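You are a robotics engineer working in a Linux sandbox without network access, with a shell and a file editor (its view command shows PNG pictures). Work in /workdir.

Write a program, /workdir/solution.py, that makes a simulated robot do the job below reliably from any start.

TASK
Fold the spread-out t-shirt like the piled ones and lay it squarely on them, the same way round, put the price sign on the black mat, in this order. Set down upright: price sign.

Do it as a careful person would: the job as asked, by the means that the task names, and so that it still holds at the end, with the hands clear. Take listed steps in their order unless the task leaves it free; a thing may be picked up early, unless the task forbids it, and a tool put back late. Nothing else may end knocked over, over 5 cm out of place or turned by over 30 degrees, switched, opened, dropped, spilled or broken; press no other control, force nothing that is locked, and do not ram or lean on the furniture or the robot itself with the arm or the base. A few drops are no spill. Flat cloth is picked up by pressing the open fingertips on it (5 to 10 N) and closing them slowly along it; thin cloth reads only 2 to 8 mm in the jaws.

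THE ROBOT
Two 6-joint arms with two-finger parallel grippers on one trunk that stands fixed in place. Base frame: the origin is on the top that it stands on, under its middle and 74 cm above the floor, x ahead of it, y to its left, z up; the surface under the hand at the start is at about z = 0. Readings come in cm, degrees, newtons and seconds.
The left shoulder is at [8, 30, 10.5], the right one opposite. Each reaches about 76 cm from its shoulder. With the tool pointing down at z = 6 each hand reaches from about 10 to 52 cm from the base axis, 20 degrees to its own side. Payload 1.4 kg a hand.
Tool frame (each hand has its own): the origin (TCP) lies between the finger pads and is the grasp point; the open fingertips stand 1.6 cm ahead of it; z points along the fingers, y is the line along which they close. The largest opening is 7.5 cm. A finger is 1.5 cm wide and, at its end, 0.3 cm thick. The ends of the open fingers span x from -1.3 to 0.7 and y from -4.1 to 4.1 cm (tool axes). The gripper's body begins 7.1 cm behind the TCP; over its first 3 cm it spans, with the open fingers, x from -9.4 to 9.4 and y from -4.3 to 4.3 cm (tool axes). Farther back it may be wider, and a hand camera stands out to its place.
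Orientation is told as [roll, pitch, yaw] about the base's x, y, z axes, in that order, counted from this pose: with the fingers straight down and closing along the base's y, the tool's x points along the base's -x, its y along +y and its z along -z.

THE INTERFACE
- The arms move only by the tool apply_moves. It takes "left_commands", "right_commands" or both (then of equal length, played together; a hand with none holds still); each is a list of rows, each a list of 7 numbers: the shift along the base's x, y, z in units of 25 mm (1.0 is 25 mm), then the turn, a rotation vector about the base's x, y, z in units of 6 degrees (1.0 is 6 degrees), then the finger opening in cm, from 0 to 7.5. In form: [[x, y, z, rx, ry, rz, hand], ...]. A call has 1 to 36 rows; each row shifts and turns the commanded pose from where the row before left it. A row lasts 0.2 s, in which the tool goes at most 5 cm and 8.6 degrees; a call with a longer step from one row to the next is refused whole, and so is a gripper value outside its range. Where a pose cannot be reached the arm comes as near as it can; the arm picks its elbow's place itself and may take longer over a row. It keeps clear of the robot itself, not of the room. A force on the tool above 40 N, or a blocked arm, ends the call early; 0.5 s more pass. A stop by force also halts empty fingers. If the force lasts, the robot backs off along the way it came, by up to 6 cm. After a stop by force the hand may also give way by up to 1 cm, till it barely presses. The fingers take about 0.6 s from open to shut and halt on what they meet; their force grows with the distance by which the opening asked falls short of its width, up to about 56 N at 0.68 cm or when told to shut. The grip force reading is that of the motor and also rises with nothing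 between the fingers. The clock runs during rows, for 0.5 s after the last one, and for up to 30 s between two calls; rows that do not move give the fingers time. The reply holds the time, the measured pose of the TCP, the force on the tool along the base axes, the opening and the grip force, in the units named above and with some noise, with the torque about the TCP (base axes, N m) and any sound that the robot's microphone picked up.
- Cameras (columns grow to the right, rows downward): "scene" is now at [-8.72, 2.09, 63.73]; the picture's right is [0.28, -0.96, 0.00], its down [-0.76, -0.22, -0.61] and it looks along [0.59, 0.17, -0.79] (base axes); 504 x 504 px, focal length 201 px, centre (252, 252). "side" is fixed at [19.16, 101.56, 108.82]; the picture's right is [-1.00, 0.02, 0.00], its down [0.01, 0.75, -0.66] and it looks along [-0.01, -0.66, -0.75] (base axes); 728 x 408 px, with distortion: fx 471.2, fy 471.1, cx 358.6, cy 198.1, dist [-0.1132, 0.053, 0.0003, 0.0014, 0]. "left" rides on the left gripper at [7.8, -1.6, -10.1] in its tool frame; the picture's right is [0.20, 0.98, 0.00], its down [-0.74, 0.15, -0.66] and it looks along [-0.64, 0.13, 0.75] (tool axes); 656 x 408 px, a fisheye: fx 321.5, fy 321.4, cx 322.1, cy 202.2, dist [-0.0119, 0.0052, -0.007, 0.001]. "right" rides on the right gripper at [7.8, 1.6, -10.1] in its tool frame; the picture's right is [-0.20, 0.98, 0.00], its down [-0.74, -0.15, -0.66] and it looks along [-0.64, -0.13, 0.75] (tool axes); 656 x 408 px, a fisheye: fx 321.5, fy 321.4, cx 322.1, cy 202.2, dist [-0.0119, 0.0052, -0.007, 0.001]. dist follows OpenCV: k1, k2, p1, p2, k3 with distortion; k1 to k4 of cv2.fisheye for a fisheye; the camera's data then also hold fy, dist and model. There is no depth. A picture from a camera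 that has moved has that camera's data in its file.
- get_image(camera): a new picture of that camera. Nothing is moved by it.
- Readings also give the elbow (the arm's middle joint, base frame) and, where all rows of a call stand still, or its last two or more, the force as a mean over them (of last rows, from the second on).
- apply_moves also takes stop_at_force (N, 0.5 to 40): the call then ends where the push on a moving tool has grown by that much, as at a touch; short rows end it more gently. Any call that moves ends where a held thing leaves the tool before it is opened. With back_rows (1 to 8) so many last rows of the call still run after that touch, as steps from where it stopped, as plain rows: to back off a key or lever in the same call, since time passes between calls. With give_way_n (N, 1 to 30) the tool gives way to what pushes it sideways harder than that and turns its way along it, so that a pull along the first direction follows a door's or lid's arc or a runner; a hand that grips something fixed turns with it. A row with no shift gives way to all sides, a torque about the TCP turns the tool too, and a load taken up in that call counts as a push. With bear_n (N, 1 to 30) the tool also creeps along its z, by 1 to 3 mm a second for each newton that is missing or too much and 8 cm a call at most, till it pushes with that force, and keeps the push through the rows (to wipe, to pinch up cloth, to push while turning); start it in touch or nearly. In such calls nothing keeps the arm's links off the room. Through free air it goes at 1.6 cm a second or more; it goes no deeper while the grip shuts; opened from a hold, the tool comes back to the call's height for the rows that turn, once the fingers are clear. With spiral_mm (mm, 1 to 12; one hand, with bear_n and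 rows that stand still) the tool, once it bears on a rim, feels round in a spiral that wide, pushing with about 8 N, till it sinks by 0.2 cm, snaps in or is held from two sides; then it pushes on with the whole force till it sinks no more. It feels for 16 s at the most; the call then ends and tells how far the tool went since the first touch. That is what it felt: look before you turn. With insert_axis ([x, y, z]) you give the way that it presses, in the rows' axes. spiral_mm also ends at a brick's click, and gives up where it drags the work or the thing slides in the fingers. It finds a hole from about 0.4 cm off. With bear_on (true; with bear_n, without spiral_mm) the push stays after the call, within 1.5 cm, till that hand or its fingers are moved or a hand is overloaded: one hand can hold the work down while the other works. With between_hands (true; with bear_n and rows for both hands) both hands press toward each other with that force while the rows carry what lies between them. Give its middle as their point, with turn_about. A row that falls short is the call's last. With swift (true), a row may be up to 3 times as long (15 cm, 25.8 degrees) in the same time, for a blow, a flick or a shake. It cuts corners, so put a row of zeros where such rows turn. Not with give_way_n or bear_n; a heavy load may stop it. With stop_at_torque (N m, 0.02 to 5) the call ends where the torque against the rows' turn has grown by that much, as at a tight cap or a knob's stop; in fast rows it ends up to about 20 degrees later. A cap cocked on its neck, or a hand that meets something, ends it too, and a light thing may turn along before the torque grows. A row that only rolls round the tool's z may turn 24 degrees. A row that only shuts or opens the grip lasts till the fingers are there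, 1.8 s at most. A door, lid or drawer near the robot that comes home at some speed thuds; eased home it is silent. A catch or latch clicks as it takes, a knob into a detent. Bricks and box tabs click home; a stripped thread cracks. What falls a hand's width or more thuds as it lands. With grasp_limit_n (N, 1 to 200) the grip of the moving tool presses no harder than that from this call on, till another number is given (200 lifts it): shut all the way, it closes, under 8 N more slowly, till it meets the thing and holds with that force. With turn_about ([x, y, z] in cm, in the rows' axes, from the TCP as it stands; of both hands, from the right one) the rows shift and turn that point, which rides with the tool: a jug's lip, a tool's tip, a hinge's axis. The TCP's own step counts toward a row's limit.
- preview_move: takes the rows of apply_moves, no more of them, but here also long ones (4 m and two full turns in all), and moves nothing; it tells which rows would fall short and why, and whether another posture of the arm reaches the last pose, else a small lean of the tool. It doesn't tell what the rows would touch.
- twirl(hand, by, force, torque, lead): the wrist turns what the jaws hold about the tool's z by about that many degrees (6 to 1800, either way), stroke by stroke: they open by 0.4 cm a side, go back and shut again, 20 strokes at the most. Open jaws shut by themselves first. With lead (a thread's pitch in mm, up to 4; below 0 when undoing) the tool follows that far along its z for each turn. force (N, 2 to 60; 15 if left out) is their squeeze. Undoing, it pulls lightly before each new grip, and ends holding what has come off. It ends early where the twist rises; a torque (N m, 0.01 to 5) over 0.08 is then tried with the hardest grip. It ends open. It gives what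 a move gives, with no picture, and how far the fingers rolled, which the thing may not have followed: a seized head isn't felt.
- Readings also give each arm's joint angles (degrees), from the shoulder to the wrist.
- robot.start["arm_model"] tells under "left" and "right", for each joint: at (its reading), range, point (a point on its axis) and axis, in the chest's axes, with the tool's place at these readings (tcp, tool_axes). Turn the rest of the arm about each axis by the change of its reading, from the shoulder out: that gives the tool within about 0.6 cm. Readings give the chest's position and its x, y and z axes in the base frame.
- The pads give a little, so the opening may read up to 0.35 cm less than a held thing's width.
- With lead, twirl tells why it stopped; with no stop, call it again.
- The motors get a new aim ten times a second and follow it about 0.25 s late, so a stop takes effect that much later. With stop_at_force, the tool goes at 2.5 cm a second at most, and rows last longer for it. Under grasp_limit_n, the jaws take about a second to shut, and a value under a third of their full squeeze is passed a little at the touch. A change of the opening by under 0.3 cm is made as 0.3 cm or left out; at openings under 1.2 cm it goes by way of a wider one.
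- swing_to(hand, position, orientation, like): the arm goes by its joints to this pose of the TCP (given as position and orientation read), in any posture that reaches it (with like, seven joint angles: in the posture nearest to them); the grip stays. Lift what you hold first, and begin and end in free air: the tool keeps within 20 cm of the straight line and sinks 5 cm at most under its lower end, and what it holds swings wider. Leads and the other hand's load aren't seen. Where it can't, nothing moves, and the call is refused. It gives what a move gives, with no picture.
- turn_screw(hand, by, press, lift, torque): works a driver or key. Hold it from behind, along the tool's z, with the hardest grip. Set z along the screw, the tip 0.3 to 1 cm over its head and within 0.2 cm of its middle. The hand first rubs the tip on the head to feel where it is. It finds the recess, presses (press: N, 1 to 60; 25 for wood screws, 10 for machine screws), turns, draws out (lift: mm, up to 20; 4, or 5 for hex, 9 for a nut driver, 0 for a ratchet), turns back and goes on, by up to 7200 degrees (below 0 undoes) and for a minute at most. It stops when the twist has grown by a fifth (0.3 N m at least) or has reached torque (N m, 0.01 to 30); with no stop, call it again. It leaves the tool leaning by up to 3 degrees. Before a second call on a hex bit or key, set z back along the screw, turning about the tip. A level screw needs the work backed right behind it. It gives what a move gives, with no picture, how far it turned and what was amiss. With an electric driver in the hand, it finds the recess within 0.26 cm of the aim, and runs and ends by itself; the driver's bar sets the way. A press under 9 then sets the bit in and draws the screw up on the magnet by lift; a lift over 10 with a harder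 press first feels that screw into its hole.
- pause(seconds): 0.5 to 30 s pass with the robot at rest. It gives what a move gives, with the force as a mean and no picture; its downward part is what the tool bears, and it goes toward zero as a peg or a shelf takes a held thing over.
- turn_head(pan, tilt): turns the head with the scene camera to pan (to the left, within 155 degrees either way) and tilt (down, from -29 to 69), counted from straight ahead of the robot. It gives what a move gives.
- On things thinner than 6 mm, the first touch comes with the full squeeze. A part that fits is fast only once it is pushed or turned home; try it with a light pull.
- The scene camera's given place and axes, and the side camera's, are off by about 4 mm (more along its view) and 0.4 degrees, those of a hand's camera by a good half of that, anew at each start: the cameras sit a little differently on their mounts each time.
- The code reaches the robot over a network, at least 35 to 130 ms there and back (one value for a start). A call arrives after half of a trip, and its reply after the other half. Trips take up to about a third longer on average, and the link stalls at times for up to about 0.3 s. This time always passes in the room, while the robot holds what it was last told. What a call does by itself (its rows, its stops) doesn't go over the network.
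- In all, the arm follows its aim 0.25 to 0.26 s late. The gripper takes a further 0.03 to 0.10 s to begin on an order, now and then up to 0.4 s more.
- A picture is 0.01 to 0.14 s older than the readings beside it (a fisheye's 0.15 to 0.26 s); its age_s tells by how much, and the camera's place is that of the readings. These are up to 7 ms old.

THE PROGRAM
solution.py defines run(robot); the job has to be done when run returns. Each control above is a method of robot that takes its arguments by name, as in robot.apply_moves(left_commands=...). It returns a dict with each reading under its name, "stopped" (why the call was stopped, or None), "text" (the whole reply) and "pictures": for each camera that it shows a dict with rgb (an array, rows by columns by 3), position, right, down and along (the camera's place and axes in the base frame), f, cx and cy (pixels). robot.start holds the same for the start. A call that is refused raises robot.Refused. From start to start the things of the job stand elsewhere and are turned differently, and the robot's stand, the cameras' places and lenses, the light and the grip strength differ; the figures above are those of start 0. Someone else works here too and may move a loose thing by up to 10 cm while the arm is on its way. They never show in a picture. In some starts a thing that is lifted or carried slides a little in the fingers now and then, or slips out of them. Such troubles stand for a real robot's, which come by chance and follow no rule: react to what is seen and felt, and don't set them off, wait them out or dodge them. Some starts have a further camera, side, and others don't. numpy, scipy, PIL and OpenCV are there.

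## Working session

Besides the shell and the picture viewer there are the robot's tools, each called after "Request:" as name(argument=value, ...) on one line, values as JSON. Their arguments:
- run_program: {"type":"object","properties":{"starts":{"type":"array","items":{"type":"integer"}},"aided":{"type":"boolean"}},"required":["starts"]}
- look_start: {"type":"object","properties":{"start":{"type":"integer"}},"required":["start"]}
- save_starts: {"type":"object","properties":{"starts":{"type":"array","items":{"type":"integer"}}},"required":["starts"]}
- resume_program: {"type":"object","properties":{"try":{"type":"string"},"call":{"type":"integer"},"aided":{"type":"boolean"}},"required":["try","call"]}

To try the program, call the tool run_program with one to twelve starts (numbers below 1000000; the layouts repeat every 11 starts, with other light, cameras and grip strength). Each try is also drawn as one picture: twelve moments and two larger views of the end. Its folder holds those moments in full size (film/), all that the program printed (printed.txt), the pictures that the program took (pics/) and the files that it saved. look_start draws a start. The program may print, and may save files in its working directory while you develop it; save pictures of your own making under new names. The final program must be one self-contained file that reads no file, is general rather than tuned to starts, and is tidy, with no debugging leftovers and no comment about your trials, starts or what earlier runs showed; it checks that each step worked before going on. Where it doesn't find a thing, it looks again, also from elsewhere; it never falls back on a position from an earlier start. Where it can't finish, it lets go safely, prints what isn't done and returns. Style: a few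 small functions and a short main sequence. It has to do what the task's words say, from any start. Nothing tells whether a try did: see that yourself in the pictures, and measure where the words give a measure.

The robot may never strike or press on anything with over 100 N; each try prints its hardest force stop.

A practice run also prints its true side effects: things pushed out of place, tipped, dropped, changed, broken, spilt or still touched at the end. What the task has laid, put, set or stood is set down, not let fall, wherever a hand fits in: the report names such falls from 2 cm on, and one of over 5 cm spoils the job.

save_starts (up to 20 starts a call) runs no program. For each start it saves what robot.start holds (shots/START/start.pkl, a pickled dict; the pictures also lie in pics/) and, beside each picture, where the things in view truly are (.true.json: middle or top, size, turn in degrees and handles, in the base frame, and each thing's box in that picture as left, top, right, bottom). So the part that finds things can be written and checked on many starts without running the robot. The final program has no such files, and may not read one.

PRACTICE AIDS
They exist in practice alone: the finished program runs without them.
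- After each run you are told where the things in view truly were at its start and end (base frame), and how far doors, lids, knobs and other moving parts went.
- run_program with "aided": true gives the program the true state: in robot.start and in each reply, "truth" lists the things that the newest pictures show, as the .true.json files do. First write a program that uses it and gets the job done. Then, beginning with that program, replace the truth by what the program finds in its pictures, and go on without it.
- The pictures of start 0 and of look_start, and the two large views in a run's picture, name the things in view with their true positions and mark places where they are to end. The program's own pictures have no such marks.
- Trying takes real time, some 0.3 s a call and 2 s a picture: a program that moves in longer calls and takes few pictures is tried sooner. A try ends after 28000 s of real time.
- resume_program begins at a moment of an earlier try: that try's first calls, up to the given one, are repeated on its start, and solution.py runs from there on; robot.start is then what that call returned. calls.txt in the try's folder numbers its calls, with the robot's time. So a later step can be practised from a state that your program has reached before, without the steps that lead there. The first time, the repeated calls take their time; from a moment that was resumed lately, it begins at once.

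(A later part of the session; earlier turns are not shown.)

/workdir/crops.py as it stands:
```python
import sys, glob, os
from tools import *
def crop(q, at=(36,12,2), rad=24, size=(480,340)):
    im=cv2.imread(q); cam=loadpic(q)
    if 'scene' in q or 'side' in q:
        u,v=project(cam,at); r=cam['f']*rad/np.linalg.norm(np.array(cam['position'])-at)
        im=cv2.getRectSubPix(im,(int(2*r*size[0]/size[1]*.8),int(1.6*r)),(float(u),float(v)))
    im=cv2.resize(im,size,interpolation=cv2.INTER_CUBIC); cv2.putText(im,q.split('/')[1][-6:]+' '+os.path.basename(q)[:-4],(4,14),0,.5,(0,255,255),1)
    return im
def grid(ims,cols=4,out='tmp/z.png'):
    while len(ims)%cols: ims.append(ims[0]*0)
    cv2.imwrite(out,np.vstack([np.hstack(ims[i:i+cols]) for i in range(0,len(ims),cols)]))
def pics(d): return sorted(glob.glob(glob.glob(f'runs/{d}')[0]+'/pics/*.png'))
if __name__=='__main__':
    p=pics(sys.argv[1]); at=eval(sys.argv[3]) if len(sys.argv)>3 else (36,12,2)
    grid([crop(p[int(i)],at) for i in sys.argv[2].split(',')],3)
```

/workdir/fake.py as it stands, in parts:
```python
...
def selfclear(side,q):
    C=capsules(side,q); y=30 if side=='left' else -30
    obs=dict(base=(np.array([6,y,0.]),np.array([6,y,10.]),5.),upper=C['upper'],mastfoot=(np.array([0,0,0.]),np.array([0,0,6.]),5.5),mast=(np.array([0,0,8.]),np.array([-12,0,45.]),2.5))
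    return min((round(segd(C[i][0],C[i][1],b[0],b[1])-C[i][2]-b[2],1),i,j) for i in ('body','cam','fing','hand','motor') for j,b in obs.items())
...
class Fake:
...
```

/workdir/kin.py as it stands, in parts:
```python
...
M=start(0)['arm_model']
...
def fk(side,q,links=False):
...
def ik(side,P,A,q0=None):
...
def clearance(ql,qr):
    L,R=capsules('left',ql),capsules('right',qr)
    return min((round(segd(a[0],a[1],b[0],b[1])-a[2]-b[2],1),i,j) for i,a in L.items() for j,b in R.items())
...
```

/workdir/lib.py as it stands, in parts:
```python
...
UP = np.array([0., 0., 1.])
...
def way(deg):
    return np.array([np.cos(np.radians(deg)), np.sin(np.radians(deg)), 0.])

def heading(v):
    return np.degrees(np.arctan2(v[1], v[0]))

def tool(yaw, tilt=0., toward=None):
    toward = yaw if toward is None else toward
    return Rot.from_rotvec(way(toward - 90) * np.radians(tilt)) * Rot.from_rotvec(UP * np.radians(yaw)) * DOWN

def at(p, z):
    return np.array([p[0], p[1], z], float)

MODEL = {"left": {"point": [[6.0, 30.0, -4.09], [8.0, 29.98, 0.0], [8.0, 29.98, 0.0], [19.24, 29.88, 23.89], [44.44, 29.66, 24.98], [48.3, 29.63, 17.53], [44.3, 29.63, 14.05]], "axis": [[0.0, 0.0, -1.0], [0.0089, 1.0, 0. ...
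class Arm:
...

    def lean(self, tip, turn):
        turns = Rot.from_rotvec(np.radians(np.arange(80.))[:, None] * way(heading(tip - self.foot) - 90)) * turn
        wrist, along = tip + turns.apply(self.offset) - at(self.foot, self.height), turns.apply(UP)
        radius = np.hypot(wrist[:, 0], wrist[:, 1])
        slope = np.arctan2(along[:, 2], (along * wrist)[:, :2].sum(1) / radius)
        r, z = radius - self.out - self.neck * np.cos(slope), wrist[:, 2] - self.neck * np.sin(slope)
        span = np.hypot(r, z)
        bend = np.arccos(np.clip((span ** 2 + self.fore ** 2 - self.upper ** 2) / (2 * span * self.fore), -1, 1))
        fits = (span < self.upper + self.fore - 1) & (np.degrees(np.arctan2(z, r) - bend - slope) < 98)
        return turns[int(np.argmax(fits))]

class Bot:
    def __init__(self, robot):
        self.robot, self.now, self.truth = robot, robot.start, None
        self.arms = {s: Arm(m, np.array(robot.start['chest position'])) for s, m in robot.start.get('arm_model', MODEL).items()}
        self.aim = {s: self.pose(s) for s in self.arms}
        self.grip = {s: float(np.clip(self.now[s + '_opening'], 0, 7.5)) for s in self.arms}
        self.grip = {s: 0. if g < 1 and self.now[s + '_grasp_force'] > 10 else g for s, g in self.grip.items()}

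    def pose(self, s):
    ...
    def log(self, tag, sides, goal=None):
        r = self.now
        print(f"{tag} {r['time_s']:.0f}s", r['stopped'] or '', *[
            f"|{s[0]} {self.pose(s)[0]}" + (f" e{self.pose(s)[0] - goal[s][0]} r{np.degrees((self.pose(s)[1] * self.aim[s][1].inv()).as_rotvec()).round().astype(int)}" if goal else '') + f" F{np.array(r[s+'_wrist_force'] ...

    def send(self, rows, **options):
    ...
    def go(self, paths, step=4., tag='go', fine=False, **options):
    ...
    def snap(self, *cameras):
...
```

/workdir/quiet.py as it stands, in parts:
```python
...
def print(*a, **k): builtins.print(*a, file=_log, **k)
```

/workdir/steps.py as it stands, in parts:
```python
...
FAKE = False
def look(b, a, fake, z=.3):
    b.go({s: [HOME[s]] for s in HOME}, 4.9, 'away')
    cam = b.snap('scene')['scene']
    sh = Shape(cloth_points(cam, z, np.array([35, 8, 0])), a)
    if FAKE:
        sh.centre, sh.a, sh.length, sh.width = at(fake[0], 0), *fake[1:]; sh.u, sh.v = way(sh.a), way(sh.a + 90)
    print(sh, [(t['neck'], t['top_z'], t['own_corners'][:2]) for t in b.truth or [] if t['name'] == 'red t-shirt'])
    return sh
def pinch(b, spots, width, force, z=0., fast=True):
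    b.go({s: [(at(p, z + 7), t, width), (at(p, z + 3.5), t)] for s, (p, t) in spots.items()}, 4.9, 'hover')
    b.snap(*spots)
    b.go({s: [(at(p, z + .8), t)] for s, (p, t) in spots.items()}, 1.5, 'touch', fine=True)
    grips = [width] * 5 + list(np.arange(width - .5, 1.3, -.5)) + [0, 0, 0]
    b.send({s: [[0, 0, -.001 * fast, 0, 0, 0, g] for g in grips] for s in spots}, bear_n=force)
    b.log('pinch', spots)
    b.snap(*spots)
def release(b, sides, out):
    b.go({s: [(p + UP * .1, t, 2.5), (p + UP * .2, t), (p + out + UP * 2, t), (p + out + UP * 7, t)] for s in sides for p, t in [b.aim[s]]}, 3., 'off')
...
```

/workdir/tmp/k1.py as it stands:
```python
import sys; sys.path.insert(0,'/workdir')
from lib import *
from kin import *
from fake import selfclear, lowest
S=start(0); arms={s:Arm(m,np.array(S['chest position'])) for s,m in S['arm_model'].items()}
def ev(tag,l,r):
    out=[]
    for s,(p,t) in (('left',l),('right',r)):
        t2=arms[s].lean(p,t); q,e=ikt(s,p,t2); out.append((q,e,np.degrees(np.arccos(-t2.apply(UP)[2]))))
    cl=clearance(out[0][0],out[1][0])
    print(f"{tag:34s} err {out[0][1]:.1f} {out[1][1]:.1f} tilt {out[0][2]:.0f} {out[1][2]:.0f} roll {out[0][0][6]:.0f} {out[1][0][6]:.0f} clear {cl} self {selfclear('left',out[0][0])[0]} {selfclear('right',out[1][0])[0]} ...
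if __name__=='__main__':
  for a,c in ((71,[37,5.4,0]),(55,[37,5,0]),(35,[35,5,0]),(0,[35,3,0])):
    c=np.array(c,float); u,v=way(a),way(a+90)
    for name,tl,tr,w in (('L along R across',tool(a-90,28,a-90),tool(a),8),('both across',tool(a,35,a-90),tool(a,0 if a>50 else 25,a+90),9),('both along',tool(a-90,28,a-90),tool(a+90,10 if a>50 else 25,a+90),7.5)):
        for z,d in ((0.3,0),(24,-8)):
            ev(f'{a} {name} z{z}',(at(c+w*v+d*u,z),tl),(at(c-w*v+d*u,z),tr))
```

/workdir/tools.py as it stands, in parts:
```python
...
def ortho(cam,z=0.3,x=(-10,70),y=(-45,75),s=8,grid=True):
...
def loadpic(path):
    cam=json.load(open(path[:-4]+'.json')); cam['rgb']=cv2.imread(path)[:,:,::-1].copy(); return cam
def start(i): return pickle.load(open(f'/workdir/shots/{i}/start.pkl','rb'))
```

View /workdir/tmp/z.png

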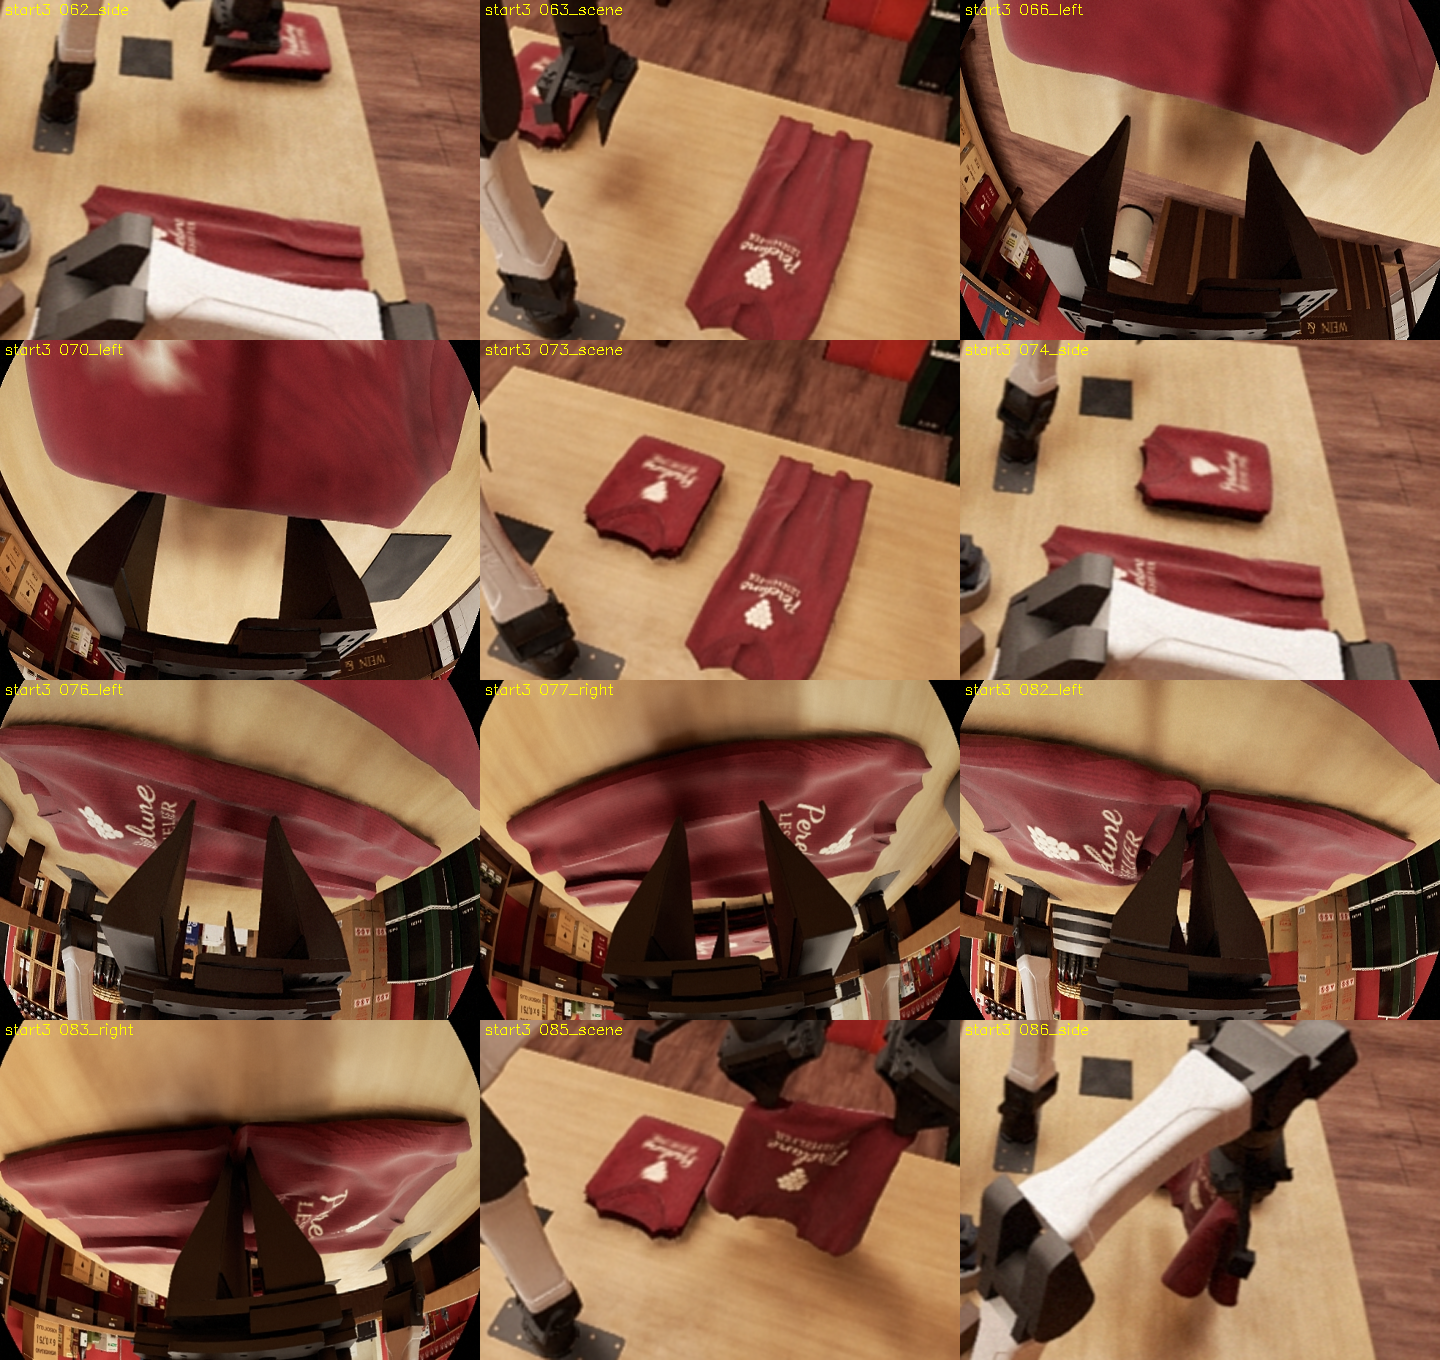

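```bash
cd /workdir && python - <<'EOF'
from lib import *
from tools import start
S=start(3)
for s,p0,p1,t in (('left',[34,8.4,28],[23.7,35.5,28],tool(-95,28,-95)),('left',[23.7,35.5,28],[23.7,35.5,23.5],tool(-95,28,-95)),('right',[22.4,21.5,28],[22.4,21.5,23.5],tool(85,18,85))):
    arm=Arm(MODEL[s],np.array(S['chest position']))
    print(s,[int(np.degrees((arm.lean(np.array(p0)*(1-k)+k*np.array(p1),t)*t.inv()).magnitude()).round()) for k in np.linspace(0,1,21)])
EOF
tail -12 runs/013_start3/calls.txt; python - <<'EOF'
import pickle
S=pickle.load(open('/workdir/shots/3/start.pkl','rb')); print(S['arm_model']['left']['range'])
EOF
cat kin.py
```

```text
left [15, 16, 17, 17, 19, 20, 21, 23, 26, 28, 31, 35, 39, 44, 52, 0, 0, 0, 0, 0, 0]
left [0, 0, 0, 0, 0, 0, 0, 0, 0, 0, 0, 0, 0, 0, 0, 0, 0, 0, 0, 0, 0]
right [34, 34, 34, 33, 33, 32, 32, 32, 31, 31, 31, 30, 30, 30, 29, 29, 29, 28, 28, 28, 27]
60 82.3 s get_image
61 82.4 s get_image
62 86.6 s apply_moves
63 86.6 s get_image
64 86.7 s get_image
65 87.9 s apply_moves
66 96.3 s apply_moves
67 96.4 s get_image
68 96.4 s get_image
69 99.0 s apply_moves
70 99.1 s get_image
71 99.2 s get_image
[[-148.0, 173.0], [-88.0, 118.0], [0.0, 0.0], [2.0, 175.0], [-88.0, 88.0], [2.0, 178.0], [-118.0, 118.0]]
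import numpy as np
from scipy.spatial.transform import Rotation as Rot
from scipy.optimize import least_squares
from tools import start
M=start(0)['arm_model']
DOWN=np.diag([-1.,1,-1])
def fk(side,q,links=False):
    m=M[side]; R=np.eye(3); t=np.zeros(3); pts=[]
    for i in range(7):
        pts.append(R@np.array(m['point'][i])+t+[0,0,10.5])
        a=np.array(m['axis'][i],float)
        if not a.any(): continue
        Ri=Rot.from_rotvec(a/np.linalg.norm(a)*np.radians(q[i]-m['at'][i])).as_matrix(); p=np.array(m['point'][i])
        t=t+R@(p-Ri@p); R=R@Ri
    P=R@np.array(m['tcp'])+t+[0,0,10.5]; A=R@np.array(m['tool_axes']).T
    return (P,A,pts) if links else (P,A)
def ori(r,p,y): return Rot.from_euler('xyz',[r,p,y],degrees=True).as_matrix()@DOWN
def ik(side,P,A,q0=None):
    m=M[side]; idx=[0,1,3,4,5,6]; rg=np.array(m['range'])[idx]
    def f(v):
        q=np.zeros(7); q[idx]=v; p,a=fk(side,q)
        return np.r_[p-P,Rot.from_matrix(a@A.T).as_rotvec()*20]
    if q0 is None:
        q0=np.array(m['at']); b=np.degrees(np.arctan2(P[1]-m['point'][0][1],P[0]-6)); q0[0]=-b if side=='left' else b
    r=least_squares(f,np.clip(np.array(q0)[idx],rg[:,0]+.1,rg[:,1]-.1),bounds=(rg[:,0],rg[:,1]))
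    q=np.zeros(7); q[idx]=r.x
    return q,np.linalg.norm(r.fun)
def capsules(side,q):
    P,A,p=fk(side,q,True)
    rad=p[1]-p[0]; rad[2]=0; rad/=np.linalg.norm(rad); lat=np.array([-rad[1],rad[0],0])
    f=p[4]-p[3]; f/=np.linalg.norm(f); n=np.cross(f,lat)
    top=p[3]+n*5.8+f*1.5
    d5=p[5]-p[6]; w=p[5]-p[4]
    ax5=Rot.from_rotvec(-lat*np.radians(25.2)).apply(w)/np.linalg.norm(w)*0+np.cross(A[:,2],lat)*0
    # joint 5 axis lies in the arm's plane
    e=w/np.linalg.norm(w); ax5=Rot.from_rotvec(-lat*np.radians(62.0)).apply(e)
    x,y,z=A.T
    return dict(upper=(p[1],p[3],4.),elbow=(p[3],top,4.),fore=(top,p[4],3.8),wrist=(p[4],p[5]-ax5*4,3.8),motor=(p[5]-ax5*4,p[5]+ax5*4,3.5),
        hand=(p[5]-ax5*4,P-z*9,3.3),body=(P-z*8.6-x*6,P-z*8.6-x*1.5,3.5),cam=(P-z*11,P-z*10.1+x*7.8,1.8),fing=(P-z*6,P,2.))
def segd(a,b,c,d):
    t=np.linspace(0,1,12)[:,None]; A=a+(b-a)*t; B=c+(d-c)*t
    return np.linalg.norm(A[:,None]-B[None],axis=2).min()
def clearance(ql,qr):
    L,R=capsules('left',ql),capsules('right',qr)
    return min((round(segd(a[0],a[1],b[0],b[1])-a[2]-b[2],1),i,j) for i,a in L.items() for j,b in R.items())
def ikt(side,tip,R):
    A=R.as_matrix(); return ik(side,np.array(tip)-A[:,2]*1.6,A)
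def check(l,r,tag=''):
    ql,el=ikt('left',*l); qr,er=ikt('right',*r)
    print(tag,'err %.1f %.1f'%(el,er),'clear',clearance(ql,qr),ql[[0,1,3,4,5,6]].round(),qr[[0,1,3,4,5,6]].round())
    return ql,qr
```

```bash
cd /workdir && cat > tmp/k2.py <<'EOF'
from k1 import *
def ev2(tag,l,r):
    out=[]
    for s,(p,t) in (('left',l),('right',r)):
        t2=arms[s].lean(p,t); best=None
        for q1 in (25,-30):
            q0=np.array(M[s]['at']); b=heading(p-arms[s].foot); q0[0]=-b if s=='left' else b; q0[1]=q1; q0[6]=0
            A=t2.as_matrix(); q,e=ik(s,p-A[:,2]*1.6,A,q0)
            if best is None or e<best[1]: best=(q,e)
        q,e=best; out.append((q,e,np.degrees(np.arccos(-t2.apply(UP)[2])),fk(s,q,True)[2][3]))
    print(f"{tag:26s} err {out[0][1]:.1f} {out[1][1]:.1f} tilt {out[0][2]:.0f} {out[1][2]:.0f} q {out[0][0][[1,3,4,5,6]].round()} {out[1][0][[1,3,4,5,6]].round()} elb {out[0][3].round()} clear {clearance(out[0][0],out[1][0])[0]} self {selfclear('left',out[0][0])} {selfclear('right',out[1][0])[0]}")
if __name__=='__main__':
  for x in (18,22,26,30):
    for z in (1,15,30,45):
        for tl in (0,):
            ev2(f'x{x} z{z}',(np.array([x,15.,z]),tool(-90,tl,-90)),(np.array([x,-9.,z]),tool(90,tl,90)))
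EOF
cd tmp && python k2.py
```

```text
x18 z1                     err 0.0 0.0 tilt 0 0 q [ -5. 132.  52.  90. -32.] [  6. 121.  53.  90. -25.] elb [ 6. 30. 37.] clear -5.5 self (np.float64(6.6), 'cam', 'upper') 9.8
x18 z15                    err 0.0 0.0 tilt 2 1 q [-11. 105.  84.  90. -32.] [  2.  94.  84.  90. -25.] elb [ 4. 33. 36.] clear -4.9 self (np.float64(8.5), 'cam', 'upper') 9.5
x18 z30                    err 0.0 0.0 tilt 41 36 q [-31.  87.  84. 100. -27.] [-18.  78.  84.  94. -24.] elb [ 1. 41. 33.] clear 16.7 self (np.float64(11.0), 'cam', 'upper') 11.4
x18 z45                    err 0.0 0.0 tilt 70 64 q [-28.  61.  83. 127. -23.] [-16.  49.  84. 102. -24.] elb [ 6. 41. 34.] clear 22.4 self (np.float64(11.4), 'cam', 'upper') 12.1
x22 z1                     err 0.0 0.0 tilt 0 0 q [  0. 128.  52.  90. -40.] [ 10. 116.  53.  90. -32.] elb [ 7. 28. 37.] clear -4.5 self (np.float64(10.0), 'cam', 'upper') 12.4
x22 z15                    err 0.0 0.0 tilt 1 1 q [ -5. 100.  84.  90. -39.] [  6.  89.  84.  90. -32.] elb [ 6. 30. 37.] clear -4.1 self (np.float64(10.9), 'cam', 'upper') 11.3
x22 z30                    err 0.0 0.0 tilt 38 35 q [-25.  84.  83.  98. -36.] [-13.  75.  83.  95. -31.] elb [ 1. 38. 34.] clear 14.2 self (np.float64(12.9), 'cam', 'upper') 12.8
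x22 z45                    err 0.0 0.0 tilt 65 63 q [-21.  55.  84. 113. -35.] [-12.  47.  83. 101. -31.] elb [ 3. 37. 35.] clear 22.1 self (np.float64(13.2), 'cam', 'upper') 13.3
x26 z1                     err 0.0 0.0 tilt 0 0 q [  6. 121.  53.  90. -46.] [ 15. 110.  54.  90. -38.] elb [ 9. 27. 37.] clear -3.5 self (np.float64(13.4), 'cam', 'upper') 15.1
x26 z15                    err 0.0 0.0 tilt 1 2 q [  1.  94.  84.  90. -46.] [ 10.  84.  84.  90. -38.] elb [ 8. 28. 37.] clear -2.8 self (np.float64(13.2), 'cam', 'upper') 13.0
x26 z30                    err 0.0 0.0 tilt 35 34 q [-17.  79.  84.  97. -43.] [ -8.  71.  83.  94. -37.] elb [ 2. 34. 36.] clear 12.3 self (np.float64(14.6), 'cam', 'upper') 14.1
x26 z45                    err 0.0 0.0 tilt 63 62 q [-17.  53.  82. 107. -44.] [ -8.  44.  82. 100. -38.] elb [ 3. 35. 36.] clear 19.9 self (np.float64(15.1), 'cam', 'upper') 14.5
x30 z1                     err 0.0 0.0 tilt 0 0 q [ 12. 114.  54.  90. -51.] [ 20. 103.  56.  90. -43.] elb [12. 25. 36.] clear -2.5 self (np.float64(16.6), 'cam', 'upper') 17.6
x30 z15                    err 0.0 0.0 tilt 2 3 q [  7.  88.  83.  90. -51.] [ 15.  78.  84.  90. -43.] elb [10. 27. 37.] clear -1.5 self (np.float64(15.2), 'cam', 'upper') 14.5
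x30 z30                    err 0.0 0.0 tilt 33 33 q [-10.  74.  84.  96. -49.] [ -2.  65.  83.  94. -42.] elb [ 4. 32. 37.] clear 11.0 self (np.float64(16.0), 'cam', 'upper') 15.0
x30 z45                    err 0.0 0.0 tilt 61 61 q [-10.  48.  82. 103. -50.] [ -2.  39.  82.  99. -44.] elb [ 4. 32. 36.] clear 17.8 self (np.float64(16.4), 'cam', 'upper') 15.4
```

```bash
cd /workdir && cat > e10.py <<'EOF'
PILE = np.array([44., 52.3, 0])
def show(b, *cams):
    b.snap(*cams)
    for t in b.truth:
        if 'folded' in t['name']: print('   ', t['centre'], t['yaw'], t['tilt'])
        elif 'shirt' in t['name']: print('   ', {k: t[k] for k in ('corners', 'top_z', 'own_corners', 'neck')})
def run(robot):
    b = Bot(robot)
    sh = look(b, 45, ((37.3, 13.2), 47, 22.3, 20.6), 1.5)
    c, a = sh.centre, sh.a
    b.go({'left': [(at(c, 10), tool(a), 7.5), (at(c, 2.5), tool(a))]}, 4.5, 'down')
    b.send({'left': [[0] * 6 + [7.5]] * 4}, bear_n=3)
    z = b.aim['left'][0][2]
    b.go({'left': [(at([24, 23], z), tool(90)), (at([21, 32], z), tool(92)), (at([20.5, 50], z), tool(90))]}, 2.5, 'slide', bear_n=3)
    show(b, 'side', 'left')
    b.go({'left': [(at([16.5, 55], z), tool(70)), (at([16.5, 55], z), tool(10)), (at([19.5, 52.3], z), tool(-5))]}, 2.5, 'slide', bear_n=3)
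    b.go({'left': [(at([19.5, 52.3], 12), tool(0)), (at([36, 22], 14), tool(0))]}, 4., 'up')
    show(b, 'side', 'scene')
    t = [t for t in b.truth if t['name'] == 'red t-shirt']
    p = at(np.mean(sorted(t[0]['corners'])[2:], 0), 0) if not FAKE else np.array([30, 52.3, 0])
    p = p - [1.8, 0, 0]; T = tool(90)
    b.go({'left': [(at(p, 13), T, 4.5)]}, 4.9)
    pinch(b, {'left': (p, T)}, 4.5, 7, z=1.5)
    b.go({'left': [(at(p, 9), T)]}, 2., 'lift'); b.snap('left', 'side')
    b.go({'left': [(at([40, 52.3], 8.5), T)]}, 1.5, 'drag'); b.snap('left', 'side')
    b.go({'left': [(at([48, 52.3], 7.5), T)]}, 1.5, 'drag'); b.snap('side')
    b.go({'left': [(at([54.5, 52.3], 6), T)]}, 1.5, 'drag'); b.snap('left', 'side')
    release(b, ['left'], way(0) * 1.5)
    b.go({'left': [(at([36, 52], 24), tool(0), 7.5)]}, 4.9, 'view'); b.snap('left')
    b.go({'left': [(at([14, 58], 14), tool(70))]}, 4.9, 'aside')
    show(b, 'scene', 'side')
EOF
cat lib.py vis.py steps.py e10.py > solution.py && python - <<'EOF' 2>&1 | grep -v '^    \[' | cut -c1-150 | grep -B0 -A1 '!!!\|Error'
import solution, fake
solution.FAKE=True
solution.run(fake.Fake(3,True))
EOF
```

```text
(no output)
```

Request:
resume_program(try="009_start3", call=65, aided=true)

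```text
start 3: the program ran to its end; ended at 140 s after 34 calls; force stops 0; side effects: none; picture: runs/014_start3/film.png
truly, at the start (base frame, cm): red t-shirt middle [35.4, 11.7, 0.2], its own corners (two of the hem, then the upper outer ends) [[59.7, -3.3, 0.2], [57.3, 29.9, 0.2], [22.2, 36.0, 0.3], [25.8, -14.3, 0.3]], the middle of its top edge [15.2, 10.2, 0.2], 100% lying open; price sign middle [2.1, -13.1, 3.0], turned -128.0 degrees; black mat top [21.0, 47.0, 0.2], turned 90.0 degrees; folded red t-shirt middle [44.2, 52.2, 3.1], turned 91.0 degrees; folded red t-shirt middle [43.1, 52.9, 1.0], turned 89.0 degrees
truly, at the end (base frame, cm): red t-shirt middle [45.4, 52.9, 5.6], its own corners (two of the hem, then the upper outer ends) [[31.1, 46.1, 3.5], [34.2, 55.8, 5.2], [44.8, 52.2, 5.1], [40.3, 52.5, 4.7]], the middle of its top edge [41.1, 55.5, 4.6], 31% lying open; price sign middle [2.1, -13.1, 3.0], turned -128.0 degrees; black mat top [21.0, 47.0, 0.2], turned 90.0 degrees; folded red t-shirt middle [44.3, 52.2, 3.1], turned 91.0 degrees; folded red t-shirt middle [43.1, 52.9, 1.0], turned 89.0 degrees
away 91s  |l [27.8 42.  11.9] e[-0.2  0.  -0.1] r[0 0 0] F[-5 -2 -3] g2.49 |r [ 33.7 -32.9  11.4] e[-0.3  0.1 -0.6] r[0 1 0] F[ 1  0 -3] g2.49
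<[37.4 13. ] a=48.3 22.3x20.6> [([30.3, 8.0, 0.2], 3.9, [[44.6, 11.1, 0.1], [36.2, 16.7, 0.1]])]
down 94s  |l [36.6 13.1  3.2] e[-0.8  0.1  0.7] r[0 2 0] F[0 0 2] g7.50
slide 100s  |l [20.3 46.   1.4] e[-0.2 -4.  -0.1] r[-9  1  3] F[-1 -8  4] g7.50
    {'corners': [[31.6, 37.9, 2.7], [32.0, 49.1, 0.9], [13.2, 51.6, 1.0], [9.9, 37.4, 1.9]], 'top_z': 5.8, 'own_corners': [[28.3, 40.9, 0.1], [17.8, 40.2, 0.1], [22.3, 41.6, 2.9], [21.7, 40.0, 3.1]], 'neck': [20.2, 37.3, 0.4]}
    [43.1, 52.9, 1.0] 89.0 0
    [44.2, 52.2, 3.1] 91.0 0
slide 103s  |l [18.5 52.8  1.6] e[-1.   0.5  0.1] r[2 3 4] F[1 4 4] g7.50
up 106s  |l [35.9 22.4 14.4] e[-0.1  0.4  0.4] r[0 0 0] F[-6  1 -4] g7.50
    {'corners': [[13.9, 40.6, 3.0], [25.8, 44.9, 1.2], [23.2, 61.0, 2.8], [9.7, 61.9, 1.3]], 'top_z': 5.6, 'own_corners': [[17.0, 42.7, 0.4], [12.4, 54.6, 0.2], [14.6, 50.4, 2.9], [13.3, 51.3, 1.9]], 'neck': [10.6, 51.5, 0.1]}
    [44.2, 52.2, 3.1] 91.0 0
    [43.1, 52.9, 1.0] 89.0 0
go 109s  |l [22.4 52.9 13.3] e[-0.3 -0.   0.3] r[0 1 0] F[-2 -5 -3] g4.50
hover 110s  |l [22.1 52.5  5.9] e[-0.6 -0.5  0.9] r[-1  2  1] F[-1  0  1] g4.50
touch 111s  |l [23.1 53.7  2.5] e[0.4 0.7 0.2] r[0 1 1] F[0 0 3] g4.50
pinch 124s  |l [22.7 53.6  1. ] F[-1  2  9] g0.66
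lift 126s  |l [22.8 53.1  7.7] e[ 0.1  0.2 -1.3] r[-1  2  1] F[ 0 -1 -3] g0.60
drag 129s  |l [39.5 52.5  8.3] e[-0.5  0.2 -0.2] r[0 1 0] F[-8 -5 -4] g0.63
drag 131s  |l [47.4 52.8  7.6] e[-0.6  0.5  0.1] r[0 1 1] F[-10  -6  -4] g0.60
drag 133s  |l [53.5 52.5  6.2] e[-1.   0.2  0.2] r[0 2 1] F[2 2 3] g0.60
off 134s  |l [55.7 52.7 11.8] e[-0.3  0.4 -1.2] r[-1  2  1] F[4 2 2] g2.52
view 138s  |l [36.2 51.9 23.3] e[ 0.2 -0.1 -0.7] r[-2  0  3] F[5 3 5] g7.50
aside 140s  |l [13.8 58.1 14.2] e[-0.2  0.1  0.2] r[1 1 0] F[ 0 -1  1] g7.50
    {'corners': [[50.3, 45.1, 6.8], [55.5, 61.0, 7.9], [33.7, 61.3, 3.6], [31.7, 42.5, 1.9]], 'top_z': 9.7, 'own_corners': [[31.1, 46.1, 3.5], [34.2, 55.8, 5.2], [44.8, 52.2, 5.1], [40.3, 52.5, 4.7]], 'neck': [41.1, 55.5, 4.6]}
    [44.3, 52.2, 3.1] 91.0 0
    [43.1, 52.9, 1.0] 89.0 0
```

```bash
cd /workdir && python - <<'EOF'
from crops import *
p=pics('014_start3'); print([x.split('/')[-1] for x in p])
grid([crop(p[i],(30,50,3),28) for i in (1,2,3,4,7,8,10,11,13,14,15,16)],3)
EOF
```

```text
['084_scene.png', '089_side.png', '090_left.png', '094_side.png', '095_scene.png', '098_left.png', '102_left.png', '104_left.png', '105_side.png', '107_left.png', '108_side.png', '111_side.png', '113_left.png', '114_side.png', '117_left.png', '120_scene.png', '121_side.png']
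```

View /workdir/tmp/z.png

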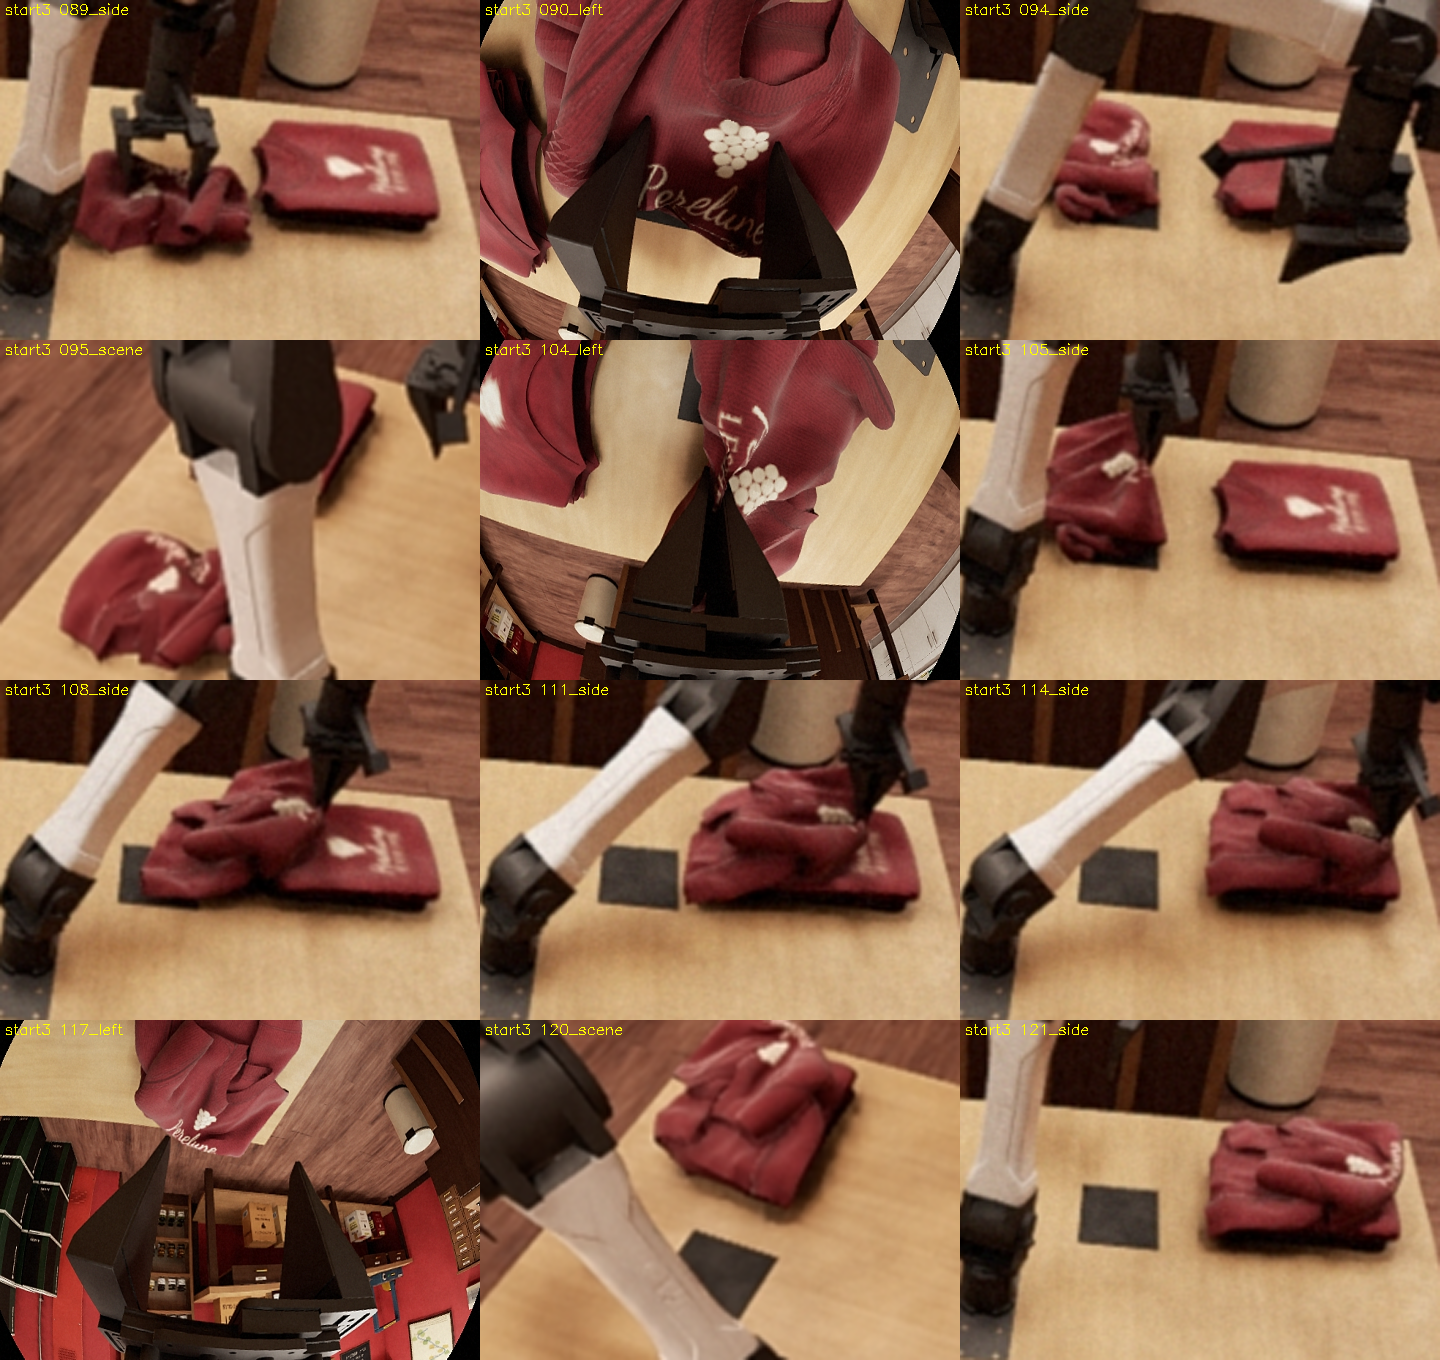

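```bash
cd /workdir && ls runs/005_start3/pics/*scene.png | head -3; python - <<'EOF'
from tools import *
import glob
ps=sorted(glob.glob('runs/005_start3/pics/*scene.png'))
a=ortho(loadpic(ps[0]),z=.3,x=(0,66),y=(-25,45),s=12)
b=ortho(loadpic(ps[1]),z=.3,x=(0,66),y=(-25,45),s=12)
cv2.imwrite('tmp/z.png',np.hstack([a,b]))
EOF
```

```text
runs/005_start3/pics/000_scene.png
runs/005_start3/pics/008_scene.png
runs/005_start3/pics/021_scene.png
```

View /workdir/tmp/z.png

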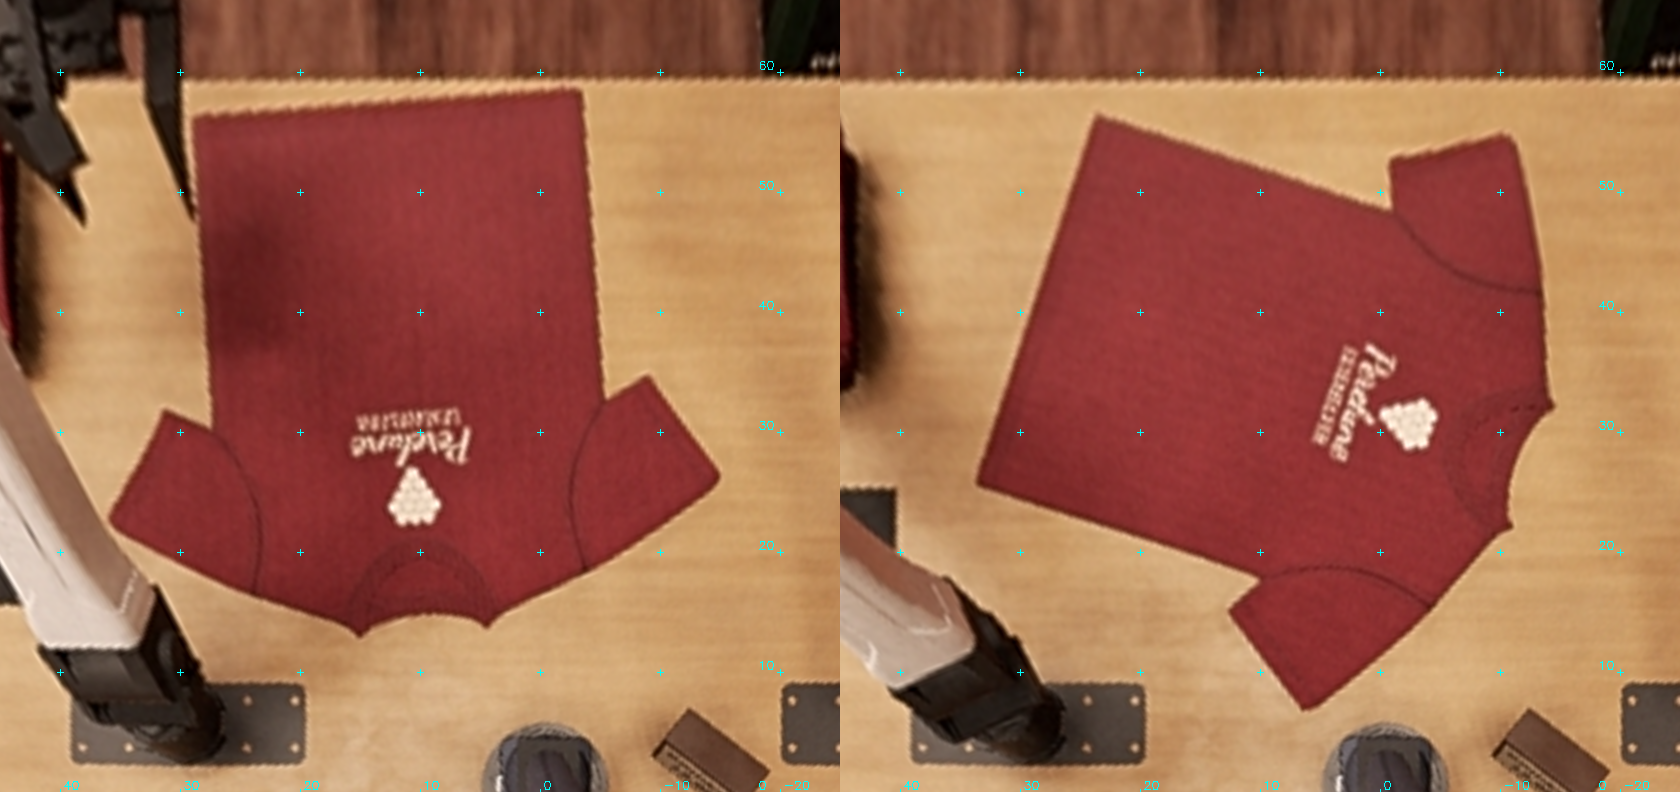

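```bash
cd /workdir && python - <<'EOF'
s=open('lib.py').read()
old=s[s.index("    def lean(self, tip, turn):"):s.index("class Bot:")]
new='''    def lean(self, tip, turn, level=False):
        outward = way(heading(tip - self.foot))
        axis = np.cross(turn.apply(UP), outward)
        if level:
            axis = turn.apply([0, 1, 0]) * np.dot(axis, turn.apply([0, 1, 0]))
        turns = Rot.from_rotvec(np.radians(np.arange(85.))[:, None] * axis / np.linalg.norm(axis)) * turn
        wrist, along = tip + turns.apply(self.offset) - at(self.foot, self.height), turns.apply(UP)
        radius = np.hypot(wrist[:, 0], wrist[:, 1])
        slope = np.arctan2(along[:, 2], (along * wrist)[:, :2].sum(1) / radius)
        slope = np.where(slope > 2, slope - 2 * np.pi, slope)
        r, z = radius - self.out - self.neck * np.cos(slope), wrist[:, 2] - self.neck * np.sin(slope)
        span = np.hypot(r, z)
        bend = np.arccos(np.clip((span ** 2 + self.fore ** 2 - self.upper ** 2) / (2 * span * self.fore), -1, 1))
        fits = (span < self.upper + self.fore - 1) & (np.degrees(np.arctan2(z, r) - bend - slope) < 98)
        return turns[int(np.argmax(fits))]

'''
open('lib.py','w').write(s.replace(old,new))
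EOF
cat > c0.py <<'EOF'
HOME = {'left': (np.array([28., 42, 12]), tool(30)), 'right': (np.array([34., -33, 12]), tool(20))}
SIDE = {'left': 1, 'right': -1}
FAKE = False
def show(b, *cams):
    b.snap(*cams)
    for t in b.truth or []:
        if 'folded' in t['name']: print('   ', t['centre'], t['yaw'], t['tilt'])
        elif 'shirt' in t['name']: print('   ', {k: t[k] for k in ('corners', 'top_z', 'own_corners', 'neck')})
def away(b):
    b.go({s: [HOME[s]] for s in HOME}, 4.9, 'away')
class Frame:
    def __init__(self, hem, a):
        self.hem, self.a, self.u, self.v = at(hem, 0), a, way(a), way(a + 90)
    def spot(self, s, v):
        return self.hem + s * self.u + v * self.v
def true_frame(b, fake):
    if FAKE: return Frame(*fake)
    t = [t for t in b.truth if t['name'] == 'red t-shirt'][0]
    hem = np.mean(t['own_corners'][:2], 0)
    return Frame(hem, heading(np.array(t['neck']) - hem))
def pinch(b, spots, width, force, z=0., shift=None):
    spots = {s: (p, b.arms[s].lean(at(p, z + 3.5), t, True)) for s, (p, t) in spots.items()}
    b.go({s: [(at(p, z + 7), t, width), (at(p, z + 3.5), t)] for s, (p, t) in spots.items()}, 4.9, 'hover')
    b.go({s: [(at(p, z + .8), t)] for s, (p, t) in spots.items()}, 1.5, 'touch', fine=True)
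    grips = [width] * 5 + list(np.arange(width - .5, 1.3, -.5)) + [0, 0, 0]
    b.snap(*spots)
    b.send({s: [[0, 0, -.001, 0, 0, 0, g] for g in grips] for s in spots}, bear_n=force)
    b.log('pinch', spots)
    b.snap(*spots)
def release(b, outs, width=2.5):
    b.go({s: [(p + UP * .1, t, width), (p + UP * .2, t), (p + out + UP * .5, t), (p + out + UP * 8, t)] for s, out in outs.items() for p, t in [b.aim[s]]}, 3., 'off')
def slide(b, spots, goals, z0=.5):
    b.go({s: [(at(p, 9), t, 6.), (at(p, z0), t)] for s, (p, t) in spots.items()}, 4.5, 'down')
    b.send({s: [[0] * 6 + [6.]] * 4 for s in spots}, bear_n=3)
    b.go({s: [(at(p, b.aim[s][0][2]), t)] for s, (p, t) in goals.items()}, 3., 'slide', bear_n=3)
    b.go({s: [(at(p, 8), t)] for s in spots for p, t in [b.aim[s]]}, 4., 'up')
def flip(b, f, P):
    v = P['v']; s0 = 45 - (v - 5.4) * .4 - P['inset']
    def turn(s, a=0): return tool(a - 90 * SIDE[s], 15, a - 90 * SIDE[s])
    pinch(b, {s: (f.spot(s0, -v * k), turn(s, f.a - 180)) for s, k in SIDE.items()}, 4.5, 6)
    xh, yc = 18, 4
    def path(*keys): return {s: [(np.array([x, yc + k * (v + .5), z]), turn(s)) for x, z in keys] for s, k in SIDE.items()}
    b.go(path((22, 6), (24, 30), (xh, s0 + 3.5)), 4., 'lift')
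    b.snap('scene', 'side')
    b.go(path((xh + 6, s0 + .5), (xh + 20, s0 - 15)), P['step'], 'lay')
    b.snap('side')
    b.go(path((xh + s0 - 7, 10), (xh + s0 + .5, 3)), P['step'], 'lay')
    b.snap('side', 'left', 'right')
    release(b, {s: way(0) * 2 for s in SIDE})
EOF
cat > c1.py <<'EOF'
def run(robot):
    b = Bot(robot)
    key = round(robot.start['pictures']['scene']['f'])
    P = {201: dict(v=12), 230: dict(v=15), 250: dict(v=18), 244: dict(v=15, step=4.5)}.get(key, dict(v=15))
    P = {**dict(inset=2., step=2.5), **P}; print(P)
    away(b); show(b, 'scene')
    f = true_frame(b, ((58, 13), 184)); g = Frame((60.5, 4), 180)
    slide(b, {s: (f.spot(20, -12 * k), tool(f.a - 180)) for s, k in SIDE.items()}, {s: (g.spot(20, -12 * k), tool(0)) for s, k in SIDE.items()})
    away(b); show(b, 'scene')
    flip(b, true_frame(b, ((60.5, 4), 180)), P)
    away(b); show(b, 'scene', 'side')
EOF
cat > chk.py <<'EOF'
import solution, fake, io, contextlib, sys
solution.FAKE=True
buf=io.StringIO()
try:
    with contextlib.redirect_stdout(buf): solution.run(fake.Fake(int(sys.argv[1]) if len(sys.argv)>1 else 3,True))
finally:
    L=buf.getvalue().splitlines()
    for i,l in enumerate(L):
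        if '!!!' in l: print(l[:130],'<<',L[i+1][:90])
    print(L[-1][:100])
EOF
cat quiet.py lib.py vis.py c0.py c1.py > solution.py; cat quiet.py; cat lib.py vis.py c0.py c1.py > solution.py; python chk.py
```

```text
import builtins
_log = open('log.txt', 'w', buffering=1)
def print(*a, **k): builtins.print(*a, file=_log, **k)
pinch 18s  |l [21.3 19.   0.8] F[0 1 1] g0.30 |r [ 21.3 -11.    0.8] F[0 0 0] g0.30Traceback (most recent call last):
  File "/workdir/chk.py", line 5, in <module>
    with contextlib.redirect_stdout(buf): solution.run(fake.Fake(int(sys.argv[1]) if len(sys.argv)>1 else 3,True))
                                          ~~~~~~~~~~~~^^^^^^^^^^^^^^^^^^^^^^^^^^^^^^^^^^^^^^^^^^^^^^^^^^^^^^^^^^^^
  File "/workdir/solution.py", line 235, in run
    flip(b, true_frame(b, ((60.5, 4), 180)), P)
    ~~~~^^^^^^^^^^^^^^^^^^^^^^^^^^^^^^^^^^^^^^^
  File "/workdir/solution.py", line 219, in flip
    b.go(path((22, 6), (24, 30), (xh, s0 + 3.5)), 4., 'lift')
    ~~~~^^^^^^^^^^^^^^^^^^^^^^^^^^^^^^^^^^^^^^^^^^^^^^^^^^^^^
  File "/workdir/solution.py", line 106, in go
    raise RuntimeError('no path')
RuntimeError: no path
```

```bash
cd /workdir && python - <<'EOF'
from lib import *
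from tools import start
S=start(3)
for s,p0,p1,t in (('left',[22,19.5,6],[24,19.5,30],tool(-90,15,-90)),('left',[24,19.5,30],[18,19.5,43],tool(-90,15,-90)),('right',[24,-11.5,30],[18,-11.5,43],tool(90,15,90))):
    arm=Arm(MODEL[s],np.array(S['chest position']))
    print(s,[int(np.degrees((arm.lean(np.array(p0)*(1-k)+k*np.array(p1),t)*t.inv()).magnitude()).round()) for k in np.linspace(0,1,21)])
print(arm.offset,arm.upper,arm.fore,arm.neck,arm.out,arm.height)
EOF
```

```text
left [0, 0, 0, 0, 0, 0, 0, 0, 0, 1, 4, 8, 11, 13, 16, 19, 21, 24, 26, 28, 31]
left [31, 32, 33, 35, 36, 37, 39, 40, 41, 43, 44, 45, 47, 48, 49, 51, 53, 0, 0, 0, 0]
right [24, 25, 27, 28, 29, 31, 32, 33, 34, 36, 37, 38, 39, 41, 42, 43, 44, 45, 47, 48, 49]
[ -4.4   0.  -18.2] 26.406008785880534 25.221407573725934 7.397097148519349 2.000099997500125 10.5
```

```bash
cd /workdir && sed -i 's/xh, yc = 18, 4/xh, yc = 23, 2/; s/(22, 6), (24, 30)/(22, 6), (26, 30)/' c0.py && cat lib.py vis.py c0.py c1.py > solution.py; for i in 0 1 2 3; do python chk.py $i; done
```

```text
    [43.1, 52.9, 1.0] 89.0 0
    [43.1, 52.9, 1.0] 89.0 0
    [43.1, 52.9, 1.0] 89.0 0
    [43.1, 52.9, 1.0] 89.0 0
```

```bash
cd /workdir && cat quiet.py lib.py vis.py c0.py c1.py > solution.py
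```

```text
(no output)
```

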